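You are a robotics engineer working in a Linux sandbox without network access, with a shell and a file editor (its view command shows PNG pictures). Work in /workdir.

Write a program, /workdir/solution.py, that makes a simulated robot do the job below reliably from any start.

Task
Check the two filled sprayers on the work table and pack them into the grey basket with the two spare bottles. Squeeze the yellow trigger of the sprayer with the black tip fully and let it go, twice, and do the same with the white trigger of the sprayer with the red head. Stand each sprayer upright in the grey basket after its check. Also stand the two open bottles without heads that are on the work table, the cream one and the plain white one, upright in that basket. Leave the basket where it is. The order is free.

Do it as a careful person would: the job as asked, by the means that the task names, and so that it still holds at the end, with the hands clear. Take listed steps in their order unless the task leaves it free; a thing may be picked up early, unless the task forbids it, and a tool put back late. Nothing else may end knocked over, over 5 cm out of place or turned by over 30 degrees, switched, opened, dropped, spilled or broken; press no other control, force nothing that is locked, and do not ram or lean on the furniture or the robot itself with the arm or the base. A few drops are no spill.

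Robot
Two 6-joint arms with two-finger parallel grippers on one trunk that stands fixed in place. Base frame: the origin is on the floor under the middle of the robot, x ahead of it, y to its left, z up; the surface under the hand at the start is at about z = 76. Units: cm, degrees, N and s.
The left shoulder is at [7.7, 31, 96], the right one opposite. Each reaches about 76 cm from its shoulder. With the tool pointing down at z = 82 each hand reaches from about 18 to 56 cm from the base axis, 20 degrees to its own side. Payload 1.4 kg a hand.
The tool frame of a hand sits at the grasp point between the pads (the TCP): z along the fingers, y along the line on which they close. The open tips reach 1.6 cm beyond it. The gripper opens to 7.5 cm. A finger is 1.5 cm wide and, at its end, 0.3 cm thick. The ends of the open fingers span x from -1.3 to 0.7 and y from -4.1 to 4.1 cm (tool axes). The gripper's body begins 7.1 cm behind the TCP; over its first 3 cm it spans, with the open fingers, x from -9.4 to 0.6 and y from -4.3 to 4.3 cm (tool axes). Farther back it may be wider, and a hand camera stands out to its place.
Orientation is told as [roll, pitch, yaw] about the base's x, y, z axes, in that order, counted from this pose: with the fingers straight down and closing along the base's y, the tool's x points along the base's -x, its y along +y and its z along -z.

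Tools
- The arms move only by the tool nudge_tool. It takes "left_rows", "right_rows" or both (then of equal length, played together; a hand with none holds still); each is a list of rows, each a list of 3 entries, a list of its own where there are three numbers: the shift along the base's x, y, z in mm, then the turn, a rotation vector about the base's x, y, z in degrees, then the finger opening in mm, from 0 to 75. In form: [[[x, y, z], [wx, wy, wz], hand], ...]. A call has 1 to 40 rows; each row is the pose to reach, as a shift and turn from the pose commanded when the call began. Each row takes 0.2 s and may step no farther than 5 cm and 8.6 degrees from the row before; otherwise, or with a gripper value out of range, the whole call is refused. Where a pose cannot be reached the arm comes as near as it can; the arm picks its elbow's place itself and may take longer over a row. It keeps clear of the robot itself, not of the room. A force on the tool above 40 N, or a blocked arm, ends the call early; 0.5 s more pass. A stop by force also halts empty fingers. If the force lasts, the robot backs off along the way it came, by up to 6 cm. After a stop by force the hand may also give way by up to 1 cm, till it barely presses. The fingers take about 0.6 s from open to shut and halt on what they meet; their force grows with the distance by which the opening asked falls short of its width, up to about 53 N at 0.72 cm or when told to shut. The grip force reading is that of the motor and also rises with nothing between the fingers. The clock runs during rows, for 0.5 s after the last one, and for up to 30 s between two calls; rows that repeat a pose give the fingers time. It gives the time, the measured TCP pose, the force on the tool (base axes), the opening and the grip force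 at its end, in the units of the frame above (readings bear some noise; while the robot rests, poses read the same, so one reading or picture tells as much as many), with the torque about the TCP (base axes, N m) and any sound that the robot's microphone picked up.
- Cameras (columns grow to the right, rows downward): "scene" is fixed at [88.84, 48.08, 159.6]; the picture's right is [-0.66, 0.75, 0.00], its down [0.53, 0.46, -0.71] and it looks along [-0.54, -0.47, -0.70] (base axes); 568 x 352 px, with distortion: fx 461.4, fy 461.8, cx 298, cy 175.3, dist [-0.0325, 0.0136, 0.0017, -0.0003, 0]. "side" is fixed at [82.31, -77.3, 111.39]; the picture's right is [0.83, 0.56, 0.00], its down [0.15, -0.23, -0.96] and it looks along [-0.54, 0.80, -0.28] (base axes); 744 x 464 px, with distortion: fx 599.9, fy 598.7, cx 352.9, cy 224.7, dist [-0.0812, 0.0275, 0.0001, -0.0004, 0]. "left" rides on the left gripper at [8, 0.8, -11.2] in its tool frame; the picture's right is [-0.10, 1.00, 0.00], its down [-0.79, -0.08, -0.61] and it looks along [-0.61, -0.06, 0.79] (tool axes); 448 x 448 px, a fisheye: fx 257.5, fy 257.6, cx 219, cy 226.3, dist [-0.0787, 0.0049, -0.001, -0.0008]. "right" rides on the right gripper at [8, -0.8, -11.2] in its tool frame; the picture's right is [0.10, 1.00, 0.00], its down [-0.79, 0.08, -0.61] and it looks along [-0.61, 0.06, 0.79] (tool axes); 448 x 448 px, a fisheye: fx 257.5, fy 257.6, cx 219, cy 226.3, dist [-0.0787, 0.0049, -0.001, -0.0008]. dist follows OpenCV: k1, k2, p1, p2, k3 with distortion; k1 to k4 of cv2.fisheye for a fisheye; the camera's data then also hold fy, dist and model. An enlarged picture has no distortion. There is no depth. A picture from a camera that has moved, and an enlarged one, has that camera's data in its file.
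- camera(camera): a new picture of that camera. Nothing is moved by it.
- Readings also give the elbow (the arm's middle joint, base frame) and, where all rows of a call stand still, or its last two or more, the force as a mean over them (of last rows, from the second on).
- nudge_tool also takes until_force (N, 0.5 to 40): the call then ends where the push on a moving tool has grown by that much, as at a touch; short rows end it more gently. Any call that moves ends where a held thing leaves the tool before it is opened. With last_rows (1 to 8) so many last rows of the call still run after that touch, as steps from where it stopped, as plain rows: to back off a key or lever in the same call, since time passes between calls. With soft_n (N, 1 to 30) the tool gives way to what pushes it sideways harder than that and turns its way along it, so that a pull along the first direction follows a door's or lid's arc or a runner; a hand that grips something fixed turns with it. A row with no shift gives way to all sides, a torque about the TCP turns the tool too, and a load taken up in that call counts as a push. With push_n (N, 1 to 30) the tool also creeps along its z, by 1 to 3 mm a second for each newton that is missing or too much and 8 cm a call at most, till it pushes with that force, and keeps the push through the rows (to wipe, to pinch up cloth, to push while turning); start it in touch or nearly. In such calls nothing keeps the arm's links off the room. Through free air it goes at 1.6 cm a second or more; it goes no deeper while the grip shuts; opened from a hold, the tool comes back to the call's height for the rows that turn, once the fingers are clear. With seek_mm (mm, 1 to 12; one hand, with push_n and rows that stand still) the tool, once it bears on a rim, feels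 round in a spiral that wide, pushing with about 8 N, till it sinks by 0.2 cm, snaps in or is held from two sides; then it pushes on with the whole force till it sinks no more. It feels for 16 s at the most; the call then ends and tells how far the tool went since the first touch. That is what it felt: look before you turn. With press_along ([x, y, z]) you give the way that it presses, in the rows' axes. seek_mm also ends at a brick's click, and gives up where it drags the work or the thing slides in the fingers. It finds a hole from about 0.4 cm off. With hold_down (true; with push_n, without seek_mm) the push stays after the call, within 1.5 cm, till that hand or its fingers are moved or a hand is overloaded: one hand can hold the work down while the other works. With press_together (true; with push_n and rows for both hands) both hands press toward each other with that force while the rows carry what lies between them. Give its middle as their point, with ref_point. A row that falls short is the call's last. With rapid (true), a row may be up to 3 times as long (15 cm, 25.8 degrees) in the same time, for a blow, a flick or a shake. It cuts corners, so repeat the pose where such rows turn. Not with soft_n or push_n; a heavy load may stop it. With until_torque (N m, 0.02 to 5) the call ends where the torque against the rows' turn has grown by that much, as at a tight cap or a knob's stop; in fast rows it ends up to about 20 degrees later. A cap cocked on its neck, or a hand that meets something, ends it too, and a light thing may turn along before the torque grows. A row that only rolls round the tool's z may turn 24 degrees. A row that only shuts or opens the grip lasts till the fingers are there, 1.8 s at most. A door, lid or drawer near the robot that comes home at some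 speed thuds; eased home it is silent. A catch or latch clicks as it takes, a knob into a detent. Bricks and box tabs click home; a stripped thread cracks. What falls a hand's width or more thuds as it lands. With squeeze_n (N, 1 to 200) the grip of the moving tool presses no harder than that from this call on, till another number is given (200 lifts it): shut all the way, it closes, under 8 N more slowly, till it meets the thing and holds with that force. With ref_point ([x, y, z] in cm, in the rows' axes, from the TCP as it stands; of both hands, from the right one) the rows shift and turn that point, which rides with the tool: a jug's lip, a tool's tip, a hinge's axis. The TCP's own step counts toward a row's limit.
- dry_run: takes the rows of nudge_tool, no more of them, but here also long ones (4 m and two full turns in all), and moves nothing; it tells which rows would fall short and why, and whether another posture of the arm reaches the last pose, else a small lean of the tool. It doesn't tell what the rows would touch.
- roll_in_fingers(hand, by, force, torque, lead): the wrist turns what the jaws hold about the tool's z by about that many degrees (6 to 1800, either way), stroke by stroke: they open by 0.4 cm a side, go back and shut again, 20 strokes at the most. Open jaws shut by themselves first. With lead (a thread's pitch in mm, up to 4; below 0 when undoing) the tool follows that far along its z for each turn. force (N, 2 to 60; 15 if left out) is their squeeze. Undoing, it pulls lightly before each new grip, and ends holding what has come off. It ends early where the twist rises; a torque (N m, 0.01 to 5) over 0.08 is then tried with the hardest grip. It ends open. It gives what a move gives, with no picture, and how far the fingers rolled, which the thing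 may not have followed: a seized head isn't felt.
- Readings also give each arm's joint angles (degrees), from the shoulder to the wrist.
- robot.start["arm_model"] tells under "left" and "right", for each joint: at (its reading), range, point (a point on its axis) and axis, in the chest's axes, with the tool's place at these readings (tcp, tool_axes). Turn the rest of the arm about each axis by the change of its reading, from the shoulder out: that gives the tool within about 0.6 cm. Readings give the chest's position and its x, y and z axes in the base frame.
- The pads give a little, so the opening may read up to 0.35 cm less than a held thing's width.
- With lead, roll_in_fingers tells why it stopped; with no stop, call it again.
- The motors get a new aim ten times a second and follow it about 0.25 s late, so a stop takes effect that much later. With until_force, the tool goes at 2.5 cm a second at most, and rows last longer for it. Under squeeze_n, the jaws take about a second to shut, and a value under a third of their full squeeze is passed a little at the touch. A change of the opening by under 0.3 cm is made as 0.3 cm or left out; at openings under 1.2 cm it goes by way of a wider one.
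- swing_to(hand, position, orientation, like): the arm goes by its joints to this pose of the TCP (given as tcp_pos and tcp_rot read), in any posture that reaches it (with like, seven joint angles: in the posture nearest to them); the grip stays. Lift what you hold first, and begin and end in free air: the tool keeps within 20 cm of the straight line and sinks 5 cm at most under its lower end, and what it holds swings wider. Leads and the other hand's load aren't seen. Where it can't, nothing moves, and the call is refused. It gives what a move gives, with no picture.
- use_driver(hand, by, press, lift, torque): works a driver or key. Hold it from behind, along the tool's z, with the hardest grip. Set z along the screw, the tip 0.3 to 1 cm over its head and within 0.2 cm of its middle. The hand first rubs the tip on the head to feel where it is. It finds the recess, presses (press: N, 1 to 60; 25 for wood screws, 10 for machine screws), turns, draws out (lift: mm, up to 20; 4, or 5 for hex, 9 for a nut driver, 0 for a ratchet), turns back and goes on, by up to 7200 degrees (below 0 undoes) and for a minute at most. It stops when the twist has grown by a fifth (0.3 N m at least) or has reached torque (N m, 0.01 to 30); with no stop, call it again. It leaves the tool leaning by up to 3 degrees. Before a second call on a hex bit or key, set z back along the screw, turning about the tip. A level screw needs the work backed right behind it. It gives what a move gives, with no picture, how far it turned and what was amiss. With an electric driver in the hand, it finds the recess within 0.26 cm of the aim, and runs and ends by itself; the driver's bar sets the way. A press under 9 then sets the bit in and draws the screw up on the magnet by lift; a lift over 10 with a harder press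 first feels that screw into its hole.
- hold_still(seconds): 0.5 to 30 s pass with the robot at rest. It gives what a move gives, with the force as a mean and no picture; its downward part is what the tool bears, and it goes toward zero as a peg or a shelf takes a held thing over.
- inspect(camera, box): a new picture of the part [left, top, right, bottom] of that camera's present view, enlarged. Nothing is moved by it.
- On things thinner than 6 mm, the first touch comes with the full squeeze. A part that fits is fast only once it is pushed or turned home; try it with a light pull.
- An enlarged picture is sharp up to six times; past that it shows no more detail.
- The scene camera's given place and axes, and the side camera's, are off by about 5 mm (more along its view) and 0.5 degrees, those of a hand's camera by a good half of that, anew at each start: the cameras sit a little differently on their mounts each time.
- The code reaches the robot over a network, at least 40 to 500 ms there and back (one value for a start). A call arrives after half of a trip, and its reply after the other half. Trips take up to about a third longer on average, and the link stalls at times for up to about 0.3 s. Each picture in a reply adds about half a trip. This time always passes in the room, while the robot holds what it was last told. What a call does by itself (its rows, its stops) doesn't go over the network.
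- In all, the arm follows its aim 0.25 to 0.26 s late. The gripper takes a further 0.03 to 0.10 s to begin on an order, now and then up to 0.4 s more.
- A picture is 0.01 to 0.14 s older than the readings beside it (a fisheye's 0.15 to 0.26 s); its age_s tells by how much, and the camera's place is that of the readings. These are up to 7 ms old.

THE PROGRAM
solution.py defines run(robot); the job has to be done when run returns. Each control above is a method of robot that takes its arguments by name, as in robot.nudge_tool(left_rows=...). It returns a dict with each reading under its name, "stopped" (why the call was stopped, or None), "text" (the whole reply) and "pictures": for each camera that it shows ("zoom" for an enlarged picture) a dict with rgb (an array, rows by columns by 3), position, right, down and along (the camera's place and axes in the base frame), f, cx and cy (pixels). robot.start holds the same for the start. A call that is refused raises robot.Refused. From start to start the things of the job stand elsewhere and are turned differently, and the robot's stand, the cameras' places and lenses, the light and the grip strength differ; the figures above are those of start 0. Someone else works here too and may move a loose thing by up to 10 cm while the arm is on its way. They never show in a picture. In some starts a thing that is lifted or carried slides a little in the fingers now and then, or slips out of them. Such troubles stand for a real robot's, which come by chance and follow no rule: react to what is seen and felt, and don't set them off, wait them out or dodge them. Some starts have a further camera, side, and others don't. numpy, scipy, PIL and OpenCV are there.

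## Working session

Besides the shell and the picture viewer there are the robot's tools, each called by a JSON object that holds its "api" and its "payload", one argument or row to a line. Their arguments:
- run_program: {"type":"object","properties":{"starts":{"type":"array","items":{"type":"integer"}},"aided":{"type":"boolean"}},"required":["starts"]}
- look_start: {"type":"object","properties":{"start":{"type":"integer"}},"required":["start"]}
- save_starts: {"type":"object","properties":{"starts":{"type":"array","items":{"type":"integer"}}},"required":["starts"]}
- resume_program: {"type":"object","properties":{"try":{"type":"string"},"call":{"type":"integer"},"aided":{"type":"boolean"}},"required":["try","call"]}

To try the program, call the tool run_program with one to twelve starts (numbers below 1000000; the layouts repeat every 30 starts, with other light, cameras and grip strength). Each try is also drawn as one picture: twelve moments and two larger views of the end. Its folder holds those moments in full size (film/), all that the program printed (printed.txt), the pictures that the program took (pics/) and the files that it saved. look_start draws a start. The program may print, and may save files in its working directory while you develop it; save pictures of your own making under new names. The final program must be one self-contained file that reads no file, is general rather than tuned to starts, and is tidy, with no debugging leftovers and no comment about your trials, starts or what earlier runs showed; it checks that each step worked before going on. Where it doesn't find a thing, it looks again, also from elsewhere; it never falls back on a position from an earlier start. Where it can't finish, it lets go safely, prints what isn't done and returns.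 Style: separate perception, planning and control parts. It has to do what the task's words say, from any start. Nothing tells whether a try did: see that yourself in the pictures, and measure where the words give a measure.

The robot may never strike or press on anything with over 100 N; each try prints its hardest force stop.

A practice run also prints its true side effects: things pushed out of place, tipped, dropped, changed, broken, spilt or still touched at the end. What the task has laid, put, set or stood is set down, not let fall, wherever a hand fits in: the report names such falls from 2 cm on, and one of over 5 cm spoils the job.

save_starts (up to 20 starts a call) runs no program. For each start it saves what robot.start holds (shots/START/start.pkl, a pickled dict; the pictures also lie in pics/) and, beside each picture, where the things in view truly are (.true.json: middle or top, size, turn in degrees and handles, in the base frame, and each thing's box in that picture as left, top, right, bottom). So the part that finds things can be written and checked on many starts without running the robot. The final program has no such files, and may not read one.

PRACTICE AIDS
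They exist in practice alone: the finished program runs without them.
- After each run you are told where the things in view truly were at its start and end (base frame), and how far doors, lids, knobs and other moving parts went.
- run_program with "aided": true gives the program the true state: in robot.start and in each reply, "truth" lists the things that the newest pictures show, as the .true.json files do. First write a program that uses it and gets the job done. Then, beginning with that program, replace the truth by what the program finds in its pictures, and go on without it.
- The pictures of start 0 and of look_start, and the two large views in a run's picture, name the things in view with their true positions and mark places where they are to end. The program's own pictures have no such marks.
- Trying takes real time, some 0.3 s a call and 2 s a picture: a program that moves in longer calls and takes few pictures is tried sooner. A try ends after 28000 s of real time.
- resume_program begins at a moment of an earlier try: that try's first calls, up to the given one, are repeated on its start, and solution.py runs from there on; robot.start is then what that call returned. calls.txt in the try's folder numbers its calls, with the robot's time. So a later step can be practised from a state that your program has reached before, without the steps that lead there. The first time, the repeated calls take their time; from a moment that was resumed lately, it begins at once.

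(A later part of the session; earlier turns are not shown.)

```bash
cd /workdir && wc -l src/*.py && cat build.sh && cat src/p0_head.py && cat src/p4_control.py
```

```text
  122 src/p0_head.py
  256 src/p1_shapes.py
  157 src/p1b_arm.py
  434 src/p2_perception.py
  205 src/p2b_scene.py
  496 src/p3_planning.py
  375 src/p4_control.py
 2045 total
#!/bin/bash
# build.sh [dev [extra.py]] : concatenates the parts into solution.py
cd /workdir
P="src/p0_head.py src/p1_shapes.py src/p1b_arm.py src/p2_perception.py src/p2b_scene.py src/p3_planning.py src/p4_control.py"
if [ "$1" = dev ]; then cat $P devhooks.py $2 | grep -v '# FINAL$' > solution.py; else cat $P | grep -v '# DEV$' | sed 's/  # FINAL$//' > solution.py; fi
python3 -m py_compile solution.py && wc -l solution.py
"""Check two trigger sprayers and stand them, with two spare bottles, in a basket.

Lengths are in cm and poses are 4 x 4 matrices in the robot's base frame.
The file has six parts: geometry, shapes, arms, perception, planning and control.

Perception finds the things and the hands by fitting their outlines to the pictures.
Planning picks the next step from what is known. Control carries that step out and
checks it; after a setback it clears the hands, looks again and has the rest planned anew.
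"""
import collections
import itertools

import cv2
import numpy as np
from scipy.linalg import block_diag
from scipy.sparse.csgraph import dijkstra
from scipy.spatial.transform import Rotation

TABLE_Z = 76.0
HANDS = ("left", "right")
UP = np.array([0.0, 0.0, 1.0])
RANDOM = np.random.default_rng(0)


# ---------------------------------------------------------------------------
# Geometry
# ---------------------------------------------------------------------------

TOOL_DOWN = np.diag([-1.0, 1.0, -1.0])


def pose(rotation=None, position=(0.0, 0.0, 0.0)):
    T = np.eye(4)
    if rotation is not None:
        T[:3, :3] = rotation
    T[:3, 3] = position
    return T


def inverse(T):
    return np.linalg.inv(T)


def transform(T, points):
    return np.asarray(points, float) @ T[:3, :3].T + T[:3, 3]


def shifted(T, shift):
    return pose(T[:3, :3], T[:3, 3] + shift)


def turn(vector):
    return Rotation.from_rotvec(vector).as_matrix()


def turn_between(A, B):
    """Rotation vector, in base axes, that takes pose A to pose B."""
    return Rotation.from_matrix(B[:3, :3] @ A[:3, :3].T).as_rotvec()


def nudges(steps, pivot):
    """For each step, the pose that turns by step[3:] about pivot and shifts by step[:3]."""
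    poses = np.tile(np.eye(4), (len(steps), 1, 1))
    poses[:, :3, :3] = turn(steps[:, 3:])
    poses[:, :3, 3] = pivot - poses[:, :3, :3] @ pivot + steps[:, :3]
    return poses


def on_table(x, y, heading=0.0, z=TABLE_Z):
    return pose(turn(UP * heading), (x, y, z))


def heading_of(T):
    return np.arctan2(T[1, 0], T[0, 0])


def upright(T):
    return T[2, 2] > 0.7


def unit(v):
    return v / np.maximum(np.linalg.norm(v, axis=-1, keepdims=True), 1e-9)


def raised(poses, height):
    return pose(position=height * UP) @ poses


def turned(T, angles, axis=UP):
    """T turned on its spot about an axis by each of angles (degrees)."""
    poses = np.tile(T, (len(angles), 1, 1))
    poses[:, :3, :3] = turn(np.radians(angles)[:, None] * axis) @ T[:3, :3]
    return poses


def between(A, B, shares):
    """Poses on the straight ways from the poses A to the poses B: ways by shares by 4 by 4."""
    turns = Rotation.from_matrix(B[:, :3, :3] @ np.swapaxes(A[:, :3, :3], 1, 2)).as_rotvec()
    partial = turn((turns[:, None] * shares[:, None]).reshape(-1, 3)).reshape(len(A), -1, 3, 3)
    poses = np.repeat(A[:, None], len(shares), axis=1)
    poses[..., :3, :3] = partial @ poses[..., :3, :3]
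    poses[..., :3, 3] += (B - A)[:, None, :3, 3] * shares[:, None]
    return poses


def separation(A, B):
    """How far apart poses are, a turn counting as the way of a point 15 cm out."""
    cosine = ((A[..., :3, :3] * B[..., :3, :3]).sum((-1, -2)) - 1) / 2
    angle = np.arccos(np.clip(cosine, -1, 1))
    return np.hypot(np.linalg.norm((A - B)[..., :3, 3], axis=-1), 15 * angle)


def spread(shift, angle):
    """How far a frame may be off, as a map from six numbers of unit size to a shift and a turn."""
    return np.diag(np.r_[np.full(3, shift), np.radians(np.full(3, angle))])


def tool_axes(pitch, heading):
    """Tool leaning by pitch from straight down towards heading (both in degrees)."""
    return Rotation.from_euler("xyz", [0, -pitch, heading], degrees=True).as_matrix() @ TOOL_DOWN




# ---------------------------------------------------------------------------
# Control
# ---------------------------------------------------------------------------

ROUNDS = 14            # how often the work is taken up anew
STEPS = 12             # the most steps in a round
SQUEEZED_WIDTH = 4.7   # across the collar and a trigger that is fully in
EMPTY_WIDTH = 0.8      # fingers that are closer than this hold nothing
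PULL = [6.8, 6.4, 6.0, 5.6, 5.2, 4.8, 4.4, 4.0, 3.6, 3.6]   # the openings of a squeeze
LET_GO = [4.4, 4.8, 5.2, 5.6, 6.0, 6.4, 6.8, 7.2, 7.5, 7.5, 7.5]


class Setback(Exception):
    """A step did not work out; the message tells how."""


class Slip(Setback):
    """What the fingers held gave way."""


class Driver:
    """Moves the arms and takes pictures, and keeps the scene up to date with both."""

    def __init__(self, robot, scene):
        self.robot, self.scene = robot, scene
        self.opening = {name: FULL_WIDTH for name in HANDS}
        self.clicks = 0

    def play(self, arm, tools, openings=None, **options):
        """Send true tool poses as rows, counted from where the tool has got to."""
        if openings is None:
            openings = [self.opening[arm.name]] * len(tools)
        self.opening[arm.name] = openings[-1]
        now = arm.reading.T
        rows = [[(10 * (aim - now)[:3, 3]).tolist(), np.degrees(turn_between(now, aim)).tolist(),
                 float(10 * opening)]
                for aim, opening in zip(arm.readings_for(np.array(tools)), openings)]
        try:
            reply = self.robot.nudge_tool(**{arm.name + "_rows": rows}, **options)
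        except self.robot.Refused as refusal:
            raise Setback(f"a move of the {arm.name} arm was refused: {refusal}") from refusal
        self.scene.note(reply)
        self.clicks += "click" in str(reply.get("heard"))
        DEV["calls"] += 1; arm.sag = getattr(arm, "sag", 0) + (now[:3, 3] + np.array(rows[-1][0]) / 10 - arm.reading.T[:3, 3])  # DEV
        self.last = reply  # DEV
        odd = [k + ": " + str(v) for k, v in reply.items() if "reach" in k or "sound" in k or "heard" in k]  # DEV
        if odd: print("   !!", odd)  # DEV
        if reply["stopped"]:
            kind = Slip if "left the tool" in reply["stopped"] else Setback
            raise kind(f"the {arm.name} arm {reply['stopped']}")

    def follow(self, arm, path, step):
        """Go straight through the poses of path, by about step a row, easing in and out."""
        for goal in path:
            pieces = int(separation(arm.tool(), goal) / (22 * step)) + 1
            for end in between(arm.tool()[None], goal[None], np.arange(1, pieces + 1) / pieces)[0]:
                count = min(int(np.pi / 2 * separation(arm.tool(), end) / step) + 2, 39)
                shares = 0.5 - 0.5 * np.cos(np.pi * np.arange(1, count + 1) / count)
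                self.play(arm, [*between(arm.tool()[None], end[None], shares)[0], end])
                if separation(arm.tool(), end) > 5.0:
                    raise Setback(f"the {arm.name} arm did not get where it was sent")

    def settle(self, arm, goal, tolerance):
        """Work the tool onto goal against the friction and sag of the joints."""
        trace = []  # DEV
        for _ in range(7):
            tool = arm.tool()
            aligned = np.degrees(np.linalg.norm(turn_between(tool, goal))) < 1.5
            trace.append(f"{np.linalg.norm((tool - goal)[:3, 3]):.2f}" + "r" * (not aligned))  # DEV
            if aligned and np.linalg.norm((tool - goal)[:3, 3]) < tolerance:
                break
            self.follow(arm, [pose(tool[:3, :3], goal[:3, 3]) if aligned else goal], 1.0)
        print("   settle", *trace, "sag", np.round(arm.sag, 1))  # DEV

    def travel(self, arm, goal, short=0.0):
        """Go to goal by a clear way, or as far along it as leaves the distance short to go."""
        load = None if arm.load is None else load_balls(arm.load)
        path = route(Space(self.scene, arm, self.scene.layout()), arm.tool(), goal, load)
        if path is None:
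            raise Setback(f"there is no clear way for the {arm.name} arm")
        self.follow(arm, cut_short([arm.tool(), *path], short), 1.6 if arm.load else 2.1)

    def rest(self, arm):
        if separation(arm.tool(), rest_pose(arm)) > 3.0:
            self.travel(arm, rest_pose(arm))

    def back_off(self, arm, distance=STANDOFF, rise=0.0):
        self.follow(arm, [raised(backed(arm.tool(), distance), rise)], 1.0)

    def grip(self, arm, opening, force=200):
        self.play(arm, [arm.tool()] * 4, [opening] * 4, squeeze_n=force)

    def shoot(self, names):
        """New pictures from the named cameras."""
        shots = {name: self.robot.camera(camera=name)["pictures"][name] for name in names}
        dev_log(self, shots)  # DEV
        return self.scene.develop(shots)

    def look(self, arm, around=False, touched=None):
        """Update the scene from the hand's camera and, if around, from the fixed ones too."""
        fixed = [name for name in self.scene.cameras if name not in HANDS]
        pictures = self.shoot([arm.name] + (fixed if around else []))
        self.scene.update(pictures, touched)
        dev_draw(self, pictures)  # DEV
        return pictures


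class Job:
    """The steps of the job. Each one raises a Setback if it does not work out."""

    def __init__(self, robot):
        self.scene = Scene(robot.start)
        self.driver = Driver(robot, self.scene)
        self.origin = None   # the pose from which the last bottle was picked up

    def rise(self):
        """Bring the hands from where they start to their resting poses."""
        for arm in self.scene.arms.values():
            above = pose(tool_axes(16, 0), np.r_[arm.tool()[:2, 3], 104.0])
            self.driver.follow(arm, [above, rest_pose(arm)], 2.1)

    def survey(self):
        """Look with all cameras, and from further places for as long as something is missing."""
        scene, driver = self.scene, self.driver
        scene.survey(driver.shoot(scene.cameras))
        for arm in scene.arms.values():
            for viewpoint in viewpoints(arm):
                if len(scene.known()) < len(scene.things):
                    print("LOOK elsewhere", arm.name)  # DEV
                    driver.travel(arm, viewpoint)
                    scene.survey(driver.shoot(scene.cameras))
            driver.rest(arm)

    def approach(self, arm, bottle, grip, stops, tolerance):
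        """Bring the open hand to grip, a pose in the bottle's frame.

        It looks on the way, and again at each of stops, which are distances short of the grip.
        """
        driver = self.driver
        driver.rest(self.scene.other(arm))
        expected = bottle.T
        driver.focus = self.scene.things.index(bottle)  # DEV

        def look(around):
            pictures = driver.look(arm, around)
            if not bottle.found or separation(bottle.T, expected) > 2.5:
                raise Setback(f"the {bottle.name} is not where it was")
            return pictures

        for short in (12.0, 0.0):
            driver.travel(arm, backed(bottle.T @ grip, stops[0]), short)
            pictures = look(around=True)
        for stop in stops[1:] + (0, 0, 0):
            if quality(pictures[:1], bottle)[0] < 0.3:
                raise Setback(f"the hand's camera does not make out the {bottle.name}")
            goal = backed(bottle.T @ grip, stop)
            if np.linalg.norm((arm.tool() - goal)[:3, 3]) < 1.5 * tolerance:
                return
            driver.settle(arm, goal, tolerance)
            pictures = look(around=False)
        if np.linalg.norm((arm.tool() - bottle.T @ grip)[:3, 3]) > 3 * tolerance:
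            raise Setback(f"the hand does not line up with the {bottle.name}")

    def stroke(self, arm, sprayer, entry, openings):
        """Move the fingers gently while the hand keeps the one behind the collar where it is."""
        travel = np.clip((6.3 - np.r_[openings[1:], openings[-1]]) / 2, 0, 0.8)
        try:
            self.driver.play(arm, [shifted(entry, -way * sprayer.T[:3, 0]) for way in travel],
                             openings, squeeze_n=35)
        except Slip:   # a trigger that yields feels like a load that leaves
            self.driver.grip(arm, openings[-1], 35)

    def squeeze(self, arm, sprayer):
        """One squeeze of the trigger and its release, judged by sound, feel and sight."""
        driver, entry, clicks = self.driver, arm.tool(), self.driver.clicks
        self.stroke(arm, sprayer, entry, PULL)
        print("   stroke", arm.width, driver.last[arm.name + "_finger_force"])  # DEV
        driver.grip(arm, PULL[-1])
        sprayer.show_trigger(TRIGGER_TRAVEL)
        angle = trigger_angle(driver.look(arm, touched=sprayer)[0], sprayer)
        sprayer.show_trigger(0)
        print("   squeezed", arm.width, angle, driver.last[arm.name + "_finger_force"], driver.clicks - clicks)  # DEV
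        full = sum([driver.clicks > clicks, abs(arm.width - SQUEEZED_WIDTH) < 0.2,
                    angle >= TRIGGER_TRAVEL - 2]) >= 2
        if full:
            sprayer.squeezes_due -= 1
        self.stroke(arm, sprayer, entry, LET_GO)
        angle = trigger_angle(driver.look(arm, around=True, touched=sprayer)[0], sprayer)
        print("   released", arm.width, angle)  # DEV
        if not full:
            raise Setback(f"the trigger of the {sprayer.name} did not go all the way in")
        if angle > 4:
            raise Setback(f"the trigger of the {sprayer.name} has not come back")

    def check(self, move):
        """Squeeze a sprayer's trigger as often as is due."""
        _, arm, sprayer, grip = move
        print("CHECK", sprayer.name, arm.name, round(move.score, 1))  # DEV
        self.approach(arm, sprayer, grip, (4.0, 1.8), 0.15)
        while sprayer.squeezes_due:
            self.driver.settle(arm, sprayer.T @ grip, 0.25)
            self.squeeze(arm, sprayer)
        self.driver.settle(arm, sprayer.T @ grip, 0.3)
        self.driver.back_off(arm, 3.5)

    def pick(self, move):
        """Grip a bottle and lift it just clear of the table."""
        arm, bottle, driver = move.arm, move.bottle, self.driver
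        print("PICK", bottle.name, arm.name, round(move.score, 1), "pitch", round(tilt_of(move.grip)), np.round(move.grip[:3, 3], 1))  # DEV
        bottle.T = move.start
        self.approach(arm, bottle, move.grip, (STANDOFF,), 0.3)
        driver.grip(arm, 0.0, 45 if bottle.has_head else 20)
        print("   gripped", arm.width, driver.last[arm.name + "_finger_force"])  # DEV
        if not EMPTY_WIDTH < arm.width < 4.3:
            raise Setback(f"the fingers did not close on the {bottle.name}")
        self.origin = bottle.T
        hover = raised(arm.tool(), HOVER if upright(bottle.T) else SWING_UP)
        arm.take(bottle)
        driver.follow(arm, [hover], 0.6)
        driver.settle(arm, hover, 0.7)
        self.look_at_load(arm)
        if np.linalg.norm((inverse(bottle.T) - move.grip)[:3, 3]) > 1.2 and upright(self.origin):
            raise Slip(f"the {bottle.name} has slid in the fingers")

    def look_at_load(self, arm):
        """See how the load hangs now, and that it is still there."""
        pictures = self.driver.look(arm, True)  # DEV
        self.driver.look(arm, around=True)  # FINAL
        print("   load", arm.width, np.round(inverse(arm.load.T)[:3, 3], 2), round(tilt_of(arm.load.T)), "z", round(arm.load.position()[2], 2), "q", np.round(quality(pictures[:1], arm.load), 2))  # DEV
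        if arm.width < EMPTY_WIDTH:
            raise Slip(f"the {arm.load.name} is no longer in the hand")

    def set_down(self, arm, target):
        """Lower the load onto target till it sinks no more, let go of it and see that it stands."""
        driver, bottle = self.driver, arm.load

        def tool_for(height):
            return raised(target, height) @ inverse(bottle.T)

        def height():
            return bottle.position()[2] - target[2, 3]

        if height() > 1.0:
            driver.follow(arm, [tool_for(1.0)], 1.2)
            driver.settle(arm, tool_for(1.0), 0.3)
        for _ in range(6):
            before = height()
            driver.follow(arm, [tool_for(min(before, 0.4) - 0.8)], 0.5)
            print("   lower", round(before, 2), "->", round(height(), 2), np.round(arm.sag, 1))  # DEV
            if before < 0.5 and height() > before - 0.2:
                break
        self.look_at_load(arm)
        if height() > 1.2:
            raise Setback(f"the {bottle.name} does not come down")
        driver.play(arm, [arm.tool()] * 6, np.linspace(arm.width + 0.3, FULL_WIDTH, 6))
        arm.leave(target[2, 3])
        driver.back_off(arm, rise=1.0)
        pictures = driver.look(arm, around=True, touched=bottle)
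        if not bottle.found or quality(pictures, bottle)[0] < 0.25:
            raise Setback(f"the {bottle.name} does not stand where it was set down")

    def stand(self, arm, target):
        """Carry the load to a target on the table and set it down there."""
        self.driver.travel(arm, raised(target, HOVER) @ inverse(arm.load.T))
        self.look_at_load(arm)
        self.set_down(arm, target)

    def shift(self, move):
        """Stand a bottle anew close to where it is."""
        self.pick(move)
        self.stand(move.arm, move.target)

    def pack(self, move):
        """Stand a bottle in the basket. Its place is planned anew after each look."""
        arm, scene = move.arm, self.scene
        self.pick(move)
        target = move.target
        for _ in range(4):
            target = plan_place(scene, arm, target)
            if target is None:
                raise Setback(f"the {move.bottle.name} cannot be brought into the basket")
            above = raised(target, OVER_RIM) @ inverse(arm.load.T)
            if separation(arm.tool(), above) < 2.5:
                break
            self.driver.travel(arm, above)
            self.look_at_load(arm)
        print("PLACE", np.round(transform(inverse(scene.basket.T), target[:3, 3]), 1))  # DEV
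        self.driver.settle(arm, above, 0.3)
        self.set_down(arm, target)

    def step(self):
        """Do the next thing that is due. False if there is none."""
        move = plan_next(self.scene) if self.scene.basket.found else None
        if move is None:
            return False
        if isinstance(move, Squeeze):
            action, poses = self.check, [move.bottle.T]
        else:
            action, poses = self.pack if move.packs else self.shift, [move.start, move.target]
        try:
            action(move)
        except Setback:
            move.arm.mishaps.append(min((T @ move.grip for T in poses),
                                        key=lambda tool: separation(tool, move.arm.tool())))
            raise
        return True

    def put_back(self, arm):
        """Stand the load where it was taken from, or close by."""
        T = arm.load.world()
        if upright(T) and np.linalg.norm(T[:3, 3] - self.origin[:3, 3]) < 2 * HOVER:
            self.set_down(arm, on_table(*T[:2, 3], heading_of(T)))
        else:
            space = Space(self.scene, arm, self.scene.layout())
            middle = transform(self.origin, 4 * UP)
            self.stand(arm, plan_standing(space, arm.load, middle, inverse(arm.load.T))[1])

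    def clear_hands(self):
        """Put down what is held, let go of everything and bring both hands to rest."""
        driver = self.driver
        for arm in self.scene.arms.values():
            if arm.load is not None:
                driver.play(arm, [arm.tool()] * 3)
                if arm.width < EMPTY_WIDTH:
                    arm.leave(TABLE_Z)
                else:
                    self.put_back(arm)
            if arm.width < FULL_WIDTH - 0.3:
                driver.grip(arm, FULL_WIDTH)
            if Space(self.scene, arm, self.scene.layout()).margins(arm.tool()[None])[0] < 0.5:
                driver.back_off(arm)
            driver.rest(arm)

    def take_up(self):
        """Start afresh with clear hands and do what is due. True if there was nothing to do."""
        self.clear_hands()
        self.survey()
        steps = 0
        while steps < STEPS and self.step():
            steps += 1
        return steps == 0

    def work(self):
        """Go on until a fresh look with the hands at rest finds nothing more to do."""
        attempt(self.rise)
        if not any(attempt(self.take_up) for _ in range(ROUNDS)):
            attempt(self.clear_hands)

    def undone(self):
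        scene = self.scene
        unchecked = [bottle for bottle in scene.bottles if bottle.squeezes_due]
        unpacked = [bottle for bottle in scene.bottles if bottle not in scene.packed()]
        return ([f"the {thing.name} was not found" for thing in scene.things if not thing.found]
                + [f"the {bottle.name} is not checked" for bottle in unchecked]
                + [f"the {bottle.name} does not stand in the basket" for bottle in unpacked])


def attempt(action):
    """The result of action, or None if it met a setback or a reckoning had no result."""
    try:
        return action()
    except (Setback, ValueError, IndexError) as setback:
        if not isinstance(setback, Setback): import traceback; print("Setback ERROR", traceback.format_exc())  # DEV
        print(f"Setback: {setback}.")
        return None


def run(robot):
    job = Job(robot)
    dev_start(job)  # DEV
    job.work()
    undone = job.undone()
    print(f"Not done: {'; '.join(undone)}." if undone else "The job is done.")
```

```bash
cd /workdir && cat src/p3_planning.py
```

```text
# ---------------------------------------------------------------------------
# Planning: grips, places in the basket, and paths that keep clear
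# ---------------------------------------------------------------------------
# A score is the clearance that a step leaves, less what else speaks against it.

ROOMY = 2.0        # clearance beyond which more is no better
EASY = 1.0         # clearance that is not worth an extra step to improve on
TIGHT = 0.3        # the least clearance that a plan counts on
STANDOFF = 5.0     # how far the hand keeps back along its fingers before and after a grip
HOVER = 2.2        # how high a bottle is lifted to move it over the table
SWING_UP = 9.0     # how high a lying bottle is lifted to swing it upright
OVER_RIM = 11.3    # how high a bottle is lifted to go into the basket
# Spots in the basket's frame: spread over its floor, and crowded to one end.
PATTERNS = np.array([[[-8.9, -4.8], [-3.0, 4.8], [3.0, -4.8], [8.9, 4.8]],
                     [[-8.9, -4.8], [-4.6, 4.8], [1.7, -4.8], [6.0, 4.8]]])
SWINGS = np.arange(-90, 91, 15)
HEAD_BASE = 16.75  # where the flat sides of a sprayer's head begin
PRESS_AT = 14.95   # the height at which the fingers meet a sprayer's trigger and collar
FINGER_CORNER = np.array([0.7, 0.0, 1.6])
FINGER_END = np.array([-0.4, 0.0, 1.6])

# Balls (x, y, z, radius) that enclose a bottle in its own frame.
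BODY_BALLS = np.array([[2.8 * np.cos(a), 2.8 * np.sin(a), 1.3, 1.4]
                       for a in np.arange(8) * np.pi / 4] + [[0, 0, 5.6, 4.7]])
NECK_BALLS = np.array([[0, 0, 11.0, 2.1], [0, 0, 14.2, 1.8]])
HEAD_BALLS = np.array([[-2.4, 0, 18.0, 1.6], [0.6, 0, 18.2, 2.0], [4.0, 0, 19.7, 1.7],
                       [4.2, 0, 14.8, 1.7]])

# grip is the tool's pose in the bottle's frame; start and target are the bottle's poses.
# A transfer without a start needs the bottle to be turned first.
Squeeze = collections.namedtuple("Squeeze", "score arm bottle grip")
Transfer = collections.namedtuple("Transfer", "score arm bottle grip start target packs",
                                  defaults=[False])


def score_of(option):
    return option[0]


def backed(tools, distance=STANDOFF):
    """Tool poses drawn back along the fingers."""
    return tools @ pose(position=(0, 0, -distance))


def upper_balls(bottle):
    return np.vstack([NECK_BALLS, HEAD_BALLS]) if bottle.has_head else NECK_BALLS


def load_balls(bottle):
    """The balls of a bottle that is held, in tool axes."""
    return carried(bottle.T[None], np.vstack([BODY_BALLS, upper_balls(bottle)]))[0]


def gaps(balls, others):
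    """The least gap between each set of balls and the other balls."""
    apart = np.linalg.norm(balls[:, :, None, :3] - others[..., None, :, :3], axis=-1)
    return (apart - balls[:, :, None, 3] - others[..., None, :, 3]).min((1, 2))


class Space:
    """The room that one arm has among things at given poses, while the other arm rests."""

    def __init__(self, scene, arm, layout, without=None):
        self.arm = arm
        self.layout = {thing: T for thing, T in layout.items() if thing is not without}
        other = scene.other(arm)
        resting = other.gripper_balls(rest_pose(other)[None], FULL_WIDTH)[0]
        fingertips, body = resting[:10:5], resting[10::3]
        self.other_arm = np.vstack([fingertips + [0, 0, 0, 2.5], body + [0, 0, 0, 5]])

    def margins(self, tools, load=None):
        """The room at each tool pose; load gives, for each, the balls of what is carried."""
        readings = self.arm.readings_for(tools)
        room, links = self.arm.postures(readings, 0.5 if load is None else 1.5)
        result = np.minimum(room, 5.0)
        some = room > -0.5
        if not some.any():
            return result
        hand = self.arm.gripper_balls(tools[some], FULL_WIDTH if load is None else 3.5)
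        # The robot keeps its cameras off itself by where it reads them to be.
        camera_as_read = carried(readings[some], GRIPPER_BALLS[-1:])
        limits = [result[some], self._table_room(hand), self._trunk_room(camera_as_read),
                  gaps(hand[:, -1:], links[some, :4])]
        if load is not None:
            hand = np.concatenate([hand, load[some]], 1)
        moving = np.concatenate([hand, links[some, 5:]], 1)
        limits += [self._trunk_room(hand), gaps(moving[:, 10::2], self.other_arm),
                   self._things_room(moving)]
        result[some] = np.min(limits, axis=0)
        return result

    def _table_room(self, balls):
        """The room over the table, and over whatever stands along its ends."""
        _, y, z, r = np.moveaxis(balls, -1, 0)
        return (z - r - TABLE_Z - np.clip(np.abs(y) - 46, 0, 8)).min(1)

    def _trunk_room(self, balls):
        """The room to the posts of both arms and to their plate, with a step on its rear part."""
        x, y, z, r = np.moveaxis(balls, -1, 0)
        post = np.hypot(np.hypot(x - self.arm.base[0], np.abs(y) - abs(self.arm.base[1])),
                        np.maximum(z - 98, 0)) - 7.0
        plate = np.hypot(np.maximum(x - PLATE_FRONT, 0), np.maximum(z - PLATE_TOP, 0))
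        return (np.min([post, plate, np.maximum(x - 11, z - 92)], axis=0) - r).min(1)

    def _things_room(self, balls):
        room = np.full(balls.shape[:2], np.inf)
        for thing, T in self.layout.items():
            middle = transform(T, 10 * UP)
            near = ((np.linalg.norm(balls[..., :2] - middle[:2], axis=-1) < thing.radius + 12)
                    & (balls[..., 2] < TABLE_Z + 31))
            centres, radii = balls[near][:, :3], balls[near][:, 3]
            room[near] = np.minimum(room[near], thing.distance(centres, T) - radii)
        return room.min(1)

    def floor_room(self, spots):
        """The gap that the body of a bottle standing at each of spots leaves to the things."""
        *centre, radius = BODY_BALLS[-1]
        rooms = [thing.distance(spots + centre, T) - radius for thing, T in self.layout.items()]
        return np.min(rooms + [np.full(len(spots), np.inf)], axis=0)


def rest_pose(arm):
    """Out of the other arm's way, with the hand's camera looking over the table."""
    return pose(tool_axes(32, -8 * arm.side), (27.0, 29.0 * arm.side, 111.0))


def viewpoints(arm):
    """High tool poses from which the hand's camera sees other parts of the table."""
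    return [pose(tool_axes(pitch, heading * arm.side), (x, y * arm.side, 109.0))
            for x, y, pitch, heading in ((38, 12, 35, -25), (46, 32, 40, 0), (30, 42, 20, 20))]


def detours(start, goal, may_lean, reach, count):
    """Random poses around the way from start to goal; a carried bottle stays upright in them."""
    shares = np.clip(RANDOM.uniform(-0.3, 1.3, (2, count)), 0, 1)
    places, vias = (between(start[None], goal[None], row)[0] for row in shares)
    size = RANDOM.uniform(0.1, 1, (count, 1))
    shifts = RANDOM.uniform([-reach, -reach, -8], [reach, reach, 20], (count, 3))
    vias[:, :3, 3] = places[:, :3, 3] + shifts * size
    turns = turn(RANDOM.uniform(-1.2, 1.2, (count, 1)) * size * UP)
    if may_lean:
        turns = turns @ turn(RANDOM.uniform(-0.6, 0.6, (count, 1)) * size * vias[:, :3, 1])
    else:
        vias[:, 2, 3] = np.maximum(vias[:, 2, 3], min(start[2, 3], goal[2, 3]))
    vias[:, :3, :3] = turns @ vias[:, :3, :3]
    return vias


def route(space, start, goal, load=None):
    """Tool poses whose straight joins lead from start to goal and keep clear, or None.

    load gives the balls of what is carried, in tool axes.
    """
    def margins(tools):
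        return space.margins(tools, None if load is None else carried(tools, load))

    ends = margins(np.array([start, goal])) - 0.3

    def crowding(A, B, steps):
        """How much each straight way falls short of the room wanted; infinite if it is barred."""
        tools = between(A, B, np.linspace(0, 1, steps)).reshape(-1, 4, 4)
        possible = np.minimum(ends[0] + 0.12 * separation(tools, start),
                              ends[1] + 0.12 * separation(tools, goal))
        room = margins(tools)
        lack = np.maximum(np.minimum(possible, 3.0) - room, 0)
        lack[room < np.minimum(possible, 0.5)] = np.inf
        return (lack ** 2).reshape(-1, steps).mean(1)

    def cheapest(poses, first, second, steps):
        """The best chain from the first of poses to the last, along the joins first to second."""
        A, B = poses[first], poses[second]
        costs = np.full((len(poses), len(poses)), np.inf)
        costs[first, second] = 2.0 + (separation(A, B) + 0.1) * (1 + 4 * crowding(A, B, steps))
        previous = dijkstra(costs, directed=False, indices=0, return_predecessors=True)[1]
        chain = [len(poses) - 1]
        while chain[-1] > 0:
            chain.append(previous[chain[-1]])
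        return poses[chain[::-1]] if chain[-1] == 0 else None

    if crowding(start[None], goal[None], 50)[0] < 0.01:
        return [goal]
    for count, reach in ((250, 16), (500, 22), (750, 28), (1000, 16), (1000, 28)):
        vias = detours(start, goal, load is None, reach, 4 * count)
        poses = np.concatenate([[start], vias[margins(vias) > 0.8][:count], [goal]])
        linked = np.argsort(np.argsort(separation(poses[:, None], poses), axis=1), axis=1) <= 9
        linked[0] = linked[-1] = True
        path = cheapest(poses, *np.nonzero(np.triu(linked | linked.T, 1)), 8)
        if path is not None:
            path = cheapest(path, *np.triu_indices(len(path), 1), 50)
        if path is not None:
            return path[1:]
    return None


def cut_short(path, distance):
    """The poses of path after its first, without the given distance at its end."""
    path = list(path)
    while len(path) > 1:
        length = separation(path[-2], path[-1])
        if length > distance:
            end = between(path[-1][None], path[-2][None], np.array([distance / length]))[0, 0]
            return path[1:-1] + [end]
        distance -= length
        path.pop()
    return []


def grips_for(bottle):
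    """Tool poses in the bottle's frame, and what speaks against each.

    An open bottle is taken by its neck, a sprayer by the flat sides of its head.
    """
    ways = []
    if bottle.has_head:
        for pitch in range(5, 76, 5):
            height = HEAD_BASE - tool_axes(pitch, 0)[2] @ FINGER_CORNER
            ways += [(pitch, 0, (0.8, 0, height), 0.0), (pitch, 180, (1.5, 0, height), 0.15)]
    else:
        for pitch in range(15, 66, 10):
            ways += [(pitch, 0, (0, 0, 12.8), 0.0), (pitch, 0, (0, 0, 14.2), 0.3)]
    return (np.array([pose(tool_axes(pitch, heading), at) for pitch, heading, at, _ in ways]),
            np.array([against + 0.004 * abs(pitch - 40) for pitch, _, _, against in ways]))


def stances(arm, spot, grips):
    """Poses of a bottle at spot that swing each grip to either side of straight out."""
    grip_headings = np.arctan2(-grips[:, 0, 1], grips[:, 1, 1])
    headings = np.radians(arm.bearing(spot) + SWINGS) - grip_headings[:, None]
    poses = np.tile(pose(position=spot), headings.shape + (1, 1))
    poses[..., :3, :3] = turn(headings.reshape(-1, 1) * UP).reshape(headings.shape + (3, 3))
    return poses


def strain(arm, tools):
    """What speaks against tool poses: a wrist turned aside, a long reach, and mishaps there."""
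    out = (tools[..., :3, 3] - arm.base) * [1, 1, 0]
    ahead = np.cross(tools[..., :3, 1], UP)
    aside = np.arccos(np.clip((unit(out) * unit(ahead)).sum(-1), -1, 1))
    mishaps = sum(np.exp(-(separation(tools, T) / 5) ** 2) for T in arm.mishaps)
    return 0.25 * aside + 0.01 * np.maximum(np.linalg.norm(out, axis=-1) - 40, 0) + 0.45 * mishaps


def grip_margins(space, bottle, poses, grips, lift):
    """The score for taking up or setting down a bottle at each of poses (grips by stances)."""
    tools = (poses @ grips[:, None]).reshape(-1, 4, 4)
    load = carried(poses.reshape(-1, 4, 4), upper_balls(bottle))
    stages = [(raised(tools, lift), load + [0, 0, lift, 0]), (backed(tools), None), (tools, None),
              (tools, load), (raised(tools, lift / 2), load + [0, 0, lift / 2, 0])]
    room = np.full(len(tools), ROOMY)
    for at, balls in stages:
        some = room > 0
        if some.any():
            margins = space.margins(at[some], None if balls is None else balls[some])
            room[some] = np.minimum(room[some], margins)
    return (room - strain(space.arm, tools) * np.maximum(room, 0) / ROOMY).reshape(poses.shape[:2])


def best_stances(space, bottle, spot, grips, lift):
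    """For each grip, the score and the pose of the best way to stand the bottle at spot."""
    poses = stances(space.arm, spot, grips)
    scores = grip_margins(space, bottle, poses, grips, lift)
    return scores.max(1), poses[np.arange(len(grips)), scores.argmax(1)]


def pick_options(space, bottle, T, grips):
    """For each grip, the score and the bottle's pose; an open bottle is alike all round."""
    if not bottle.has_head:
        return best_stances(space, bottle, T[:3, 3], grips, HOVER)
    poses = np.tile(T, (len(grips), 1, 1))
    return grip_margins(space, bottle, poses[:, None], grips, HOVER)[:, 0], poses


def squeeze_grips():
    """Tool poses in a sprayer's frame with one fingertip on the trigger, one behind the collar.

    The fingers come in nearly level and only just past the middle, so as to stay under the head.
    """
    grips = []
    for (pitch, depth), side in itertools.product(((72, 0.2), (68, 0.1)), (1, -1)):
        R = tool_axes(pitch, 90 * side)
        square = pose(R, [1.5, depth * side, PRESS_AT] - R @ FINGER_END)
        grips.append(pose(turn(UP * np.radians(4 * side))) @ square)
    return np.array(grips)


def mist_room(poses):
    """How well the mist keeps off the robot and off the things on the left of the table."""
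    ahead, left = poses[:, 0, 0], poses[:, 1, 0]
    return ROOMY - 10 * np.maximum(np.minimum(ahead - 0.05, left + 0.5), -ahead - 0.5)


def squeeze_options(space, poses):
    """The score of each squeeze grip at each pose of the sprayer."""
    tools = (poses[:, None] @ squeeze_grips()).reshape(-1, 4, 4)
    margins = np.minimum(space.margins(tools), space.margins(backed(tools, 3.0)) + 0.5)
    scores = (np.minimum(margins, ROOMY) - 1.5 * strain(space.arm, tools)).reshape(len(poses), -1)
    return np.minimum(scores, mist_room(poses)[:, None]) - np.repeat([0.0, 0.2], 2)


def plan_turn(scene, sprayer, wanted):
    """A transfer that stands a sprayer nearby, turned so that wanted(space, poses) scores well."""
    grips, against = grips_for(sprayer)
    best = None
    for arm in scene.arms.values():
        space = Space(scene, arm, scene.layout(), sprayer)
        picks = pick_options(space, sprayer, sprayer.T, grips)[0]
        if picks.max() < TIGHT:
            continue
        targets = np.array([shifted(sprayer.T, (ahead, 0, 0)) @ pose(turn(UP * angle))
                            for ahead in (0, 3, 6) for angle in np.radians(range(-105, 106, 15))])
        spots = targets[:, :3, 3]
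        free = np.where(spots[:, 0] > spots[0, 0], space.floor_room(spots) - 1, ROOMY)
        uses = np.minimum(wanted(space, targets), free)
        places = grip_margins(space, sprayer, np.tile(targets, (len(grips), 1, 1, 1)), grips, HOVER)
        scores = (np.minimum(np.minimum(places, picks[:, None]), uses) - against[:, None]
                  - 0.01 * separation(targets, sprayer.T))
        g, t = np.unravel_index(scores.argmax(), scores.shape)
        if best is None or scores[g, t] > best.score:
            best = Transfer(scores[g, t], arm, sprayer, grips[g], sprayer.T, targets[t])
    return best


def plan_check(scene, sprayer):
    """The best way to squeeze a sprayer where it stands, or else to turn it for that."""
    options = []
    for arm in scene.arms.values():
        scores = squeeze_options(Space(scene, arm, scene.layout(), sprayer), sprayer.T[None])[0]
        options.append(Squeeze(scores.max(), arm, sprayer, squeeze_grips()[scores.argmax()]))
    best = max(options, key=score_of)
    if best.score < EASY:
        move = plan_turn(scene, sprayer, lambda space, poses: squeeze_options(space, poses).max(1))
        if move is not None and move.score > max(best.score, 0) + TIGHT:
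            return move
    return best


def plan_standing(space, bottle, point, grip):
    """The score and pose of the best way to stand a bottle at point or further from the edges."""
    spots = np.array([[point[0] + ahead, point[1] - np.copysign(inward, point[1]), TABLE_Z]
                      for ahead in range(0, 17, 4) for inward in range(0, 13, 4)])
    options = []
    for spot, free in zip(spots, space.floor_room(spots)):
        scores, targets = best_stances(space, bottle, spot, grip[None], HOVER)
        options.append((min(scores[0], free) - 0.02 * np.linalg.norm(spot - spots[0]), targets[0]))
    return max(options, key=score_of)


def plan_raise(scene, bottle):
    """The best transfer that takes a lying bottle by its neck and stands it close by."""
    down = -bottle.T[2, :3]
    options = []
    for arm, pitch in itertools.product(scene.arms.values(), (70, 76, 82, 88)):
        grip = pose(tool_axes(pitch, np.degrees(np.arctan2(down[1], down[0]))), (0, 0, 11.8))
        space = Space(scene, arm, scene.layout(), bottle)
        hand = arm.gripper_balls(grip[None], FULL_WIDTH)[0]
        beside_head = (bottle.local_distance(hand[:, :3]) - hand[:, 3]).min() + 1.0
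        pick = grip_margins(space, bottle, bottle.T[None, None], grip[None], SWING_UP)[0, 0]
        place, target = plan_standing(space, bottle, transform(bottle.T, 4 * UP), grip)
        options.append(Transfer(min(beside_head, pick, place), arm, bottle, grip, bottle.T, target))
    return max(options, key=score_of)


def arrangements(scene):
    """Sets of spots in the basket for the bottles still to come, around those that are in it.

    Each set comes with the least gap that it leaves between bottles; the widest is first.
    """
    basket = scene.basket
    taken = [transform(inverse(basket.T), bottle.position())[:2] for bottle in scene.packed()]
    far_end = np.copysign(1, basket.T[0, 0])
    ways = []
    for pattern, mirror in itertools.product(PATTERNS, (1, -1)):
        spots = pattern * [far_end, mirror]
        for place in taken:
            spots = np.delete(spots, np.linalg.norm(spots - place, axis=1).argmin(), axis=0)
        for _ in range(40):
            apart = spots[:, None] - np.vstack([spots] + taken)
            distances = np.linalg.norm(apart, axis=-1)
            spots = spots + 0.3 * (unit(apart) * np.maximum(10.5 - distances, 0)[..., None]).sum(1)
            spots += 0.6 * (np.clip(spots, PATTERNS[0, 0], PATTERNS[0, -1]) - spots)
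        ways.append((distances[distances > 0].min() - BOTTLE_WIDTH,
                     transform(basket.T, np.c_[spots, np.full(len(spots), BASKET_FLOOR[2])])))
    return sorted(ways, key=lambda way: -way[0])


def merit(transfers):
    """How good a series of transfers is: its tightest step counts most, and extra turns cost."""
    scores = [transfer.score for transfer in transfers]
    turns = sum(transfer.start is None for transfer in transfers)
    return min(scores) + 0.2 * (np.mean(scores) - ROOMY) - 0.6 * turns


def packing_options(scene, layout, bottle, spots):
    """The best transfer of a bottle to each of spots. A sprayer may have to be turned first."""
    grips, against = grips_for(bottle)
    place = layout[bottle][:3, 3]
    best = [None] * len(spots)
    for arm in scene.arms.values():
        if np.linalg.norm((place - arm.base)[:2]) > 72:
            continue
        space = Space(scene, arm, layout, bottle)
        picks, starts = pick_options(space, bottle, layout[bottle], grips)
        if picks.max() < 0:
            continue
        awkward = (picks < 0.7) & bottle.has_head & (grips[:, 0, 2] > 0)
        if awkward.any():
            picks[awkward] = best_stances(space, bottle, place, grips[awkward], HOVER)[0]
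        usable = np.flatnonzero(picks > 0)
        if not len(usable):
            continue
        for k, spot in enumerate(spots):
            places, targets = best_stances(space, bottle, spot, grips[usable], OVER_RIM)
            scores = np.minimum(picks[usable], places) - against[usable]
            i = np.argmax(np.where(awkward[usable], scores / 2.5, scores))
            g = usable[i]
            option = Transfer(scores[i], arm, bottle, grips[g], None if awkward[g] else starts[g],
                              targets[i], packs=True)
            if places[i] > TIGHT and (best[k] is None or merit([option]) > merit([best[k]])):
                best[k] = option
    return best


def plan_packing(scene, bottles, breadth=5):
    """Transfers for as many of bottles as can be, in the order that leaves the most room.

    A plan holds the transfers so far, the layout after them and the spots still free.
    """
    def promise(plan):
        done, _, free = plan
        farthest = max((np.linalg.norm(spot[:2] - [6, 0]) for spot in free), default=0)
        return merit(done) - 0.05 * farthest

    def extended(done, layout, free):
        for bottle in bottles:
            if any(transfer.bottle is bottle for transfer in done):
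                continue
            for k, transfer in enumerate(packing_options(scene, layout, bottle, free)):
                if transfer is not None:
                    after = {**layout, bottle: transfer.target}
                    yield done + [transfer], after, free[:k] + free[k + 1:]

    best, best_rank = [], (0, 0.0)
    for gap, spots in arrangements(scene):
        if best_rank >= (len(bottles), gap):
            break
        plans = [([], scene.layout(), list(spots))]
        for _ in bottles:
            longer = [new for plan in plans for new in extended(*plan)]
            plans = sorted(longer, key=promise, reverse=True)[:breadth] or plans
        for done, _, _ in plans:
            rank = (len(done), merit(done) - max(1.6 - gap, 0)) if done else best_rank
            if rank > best_rank:
                best, best_rank = done, rank
    return best


def plan_next(scene):
    """The next squeeze or transfer, or None if nothing more can be done.

    Fallen bottles are stood up and sprayers checked first, unless a bottle is in the way of that.
    """
    waiting = [bottle for bottle in scene.bottles
               if bottle in scene.layout() and bottle not in scene.packed()]
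    standing = [bottle for bottle in waiting if upright(bottle.T)]
    for move in (plan_raise(scene, bottle) for bottle in waiting if bottle not in standing):
        if move.score > 0:
            return move
    checks = {bottle: plan_check(scene, bottle) for bottle in standing if bottle.squeezes_due}
    best = max(checks.values(), key=score_of, default=None)
    if best is not None and best.score > EASY:
        return best
    ready = [bottle for bottle in standing if bottle not in checks or checks[bottle].score > 0]
    plan = plan_packing(scene, ready) if ready else []
    if not plan:
        return None
    move = checks.get(plan[0].bottle, plan[0])
    if isinstance(move, Transfer) and move.start is None:
        space = Space(scene, move.arm, scene.layout(), move.bottle)
        move = plan_turn(scene, move.bottle, lambda _, poses: grip_margins(
            space, move.bottle, poses[None], move.grip[None], HOVER)[0])
    return move if move is not None and move.score > 0 else None


def plan_place(scene, arm, planned):
    """The pose in the basket for the arm's load as it now hangs, near the planned one, or None."""
    space, grip = Space(scene, arm, scene.layout()), inverse(arm.load.T)
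    options = []
    for gap, spots in arrangements(scene):
        for spot in spots:
            scores, targets = best_stances(space, arm.load, spot, grip[None], OVER_RIM)
            room = min(scores[0], gap)
            if room > 0:
                options.append((room - np.linalg.norm(spot - planned[:3, 3]), targets[0]))
    return max(options, key=score_of)[1] if options else None
```

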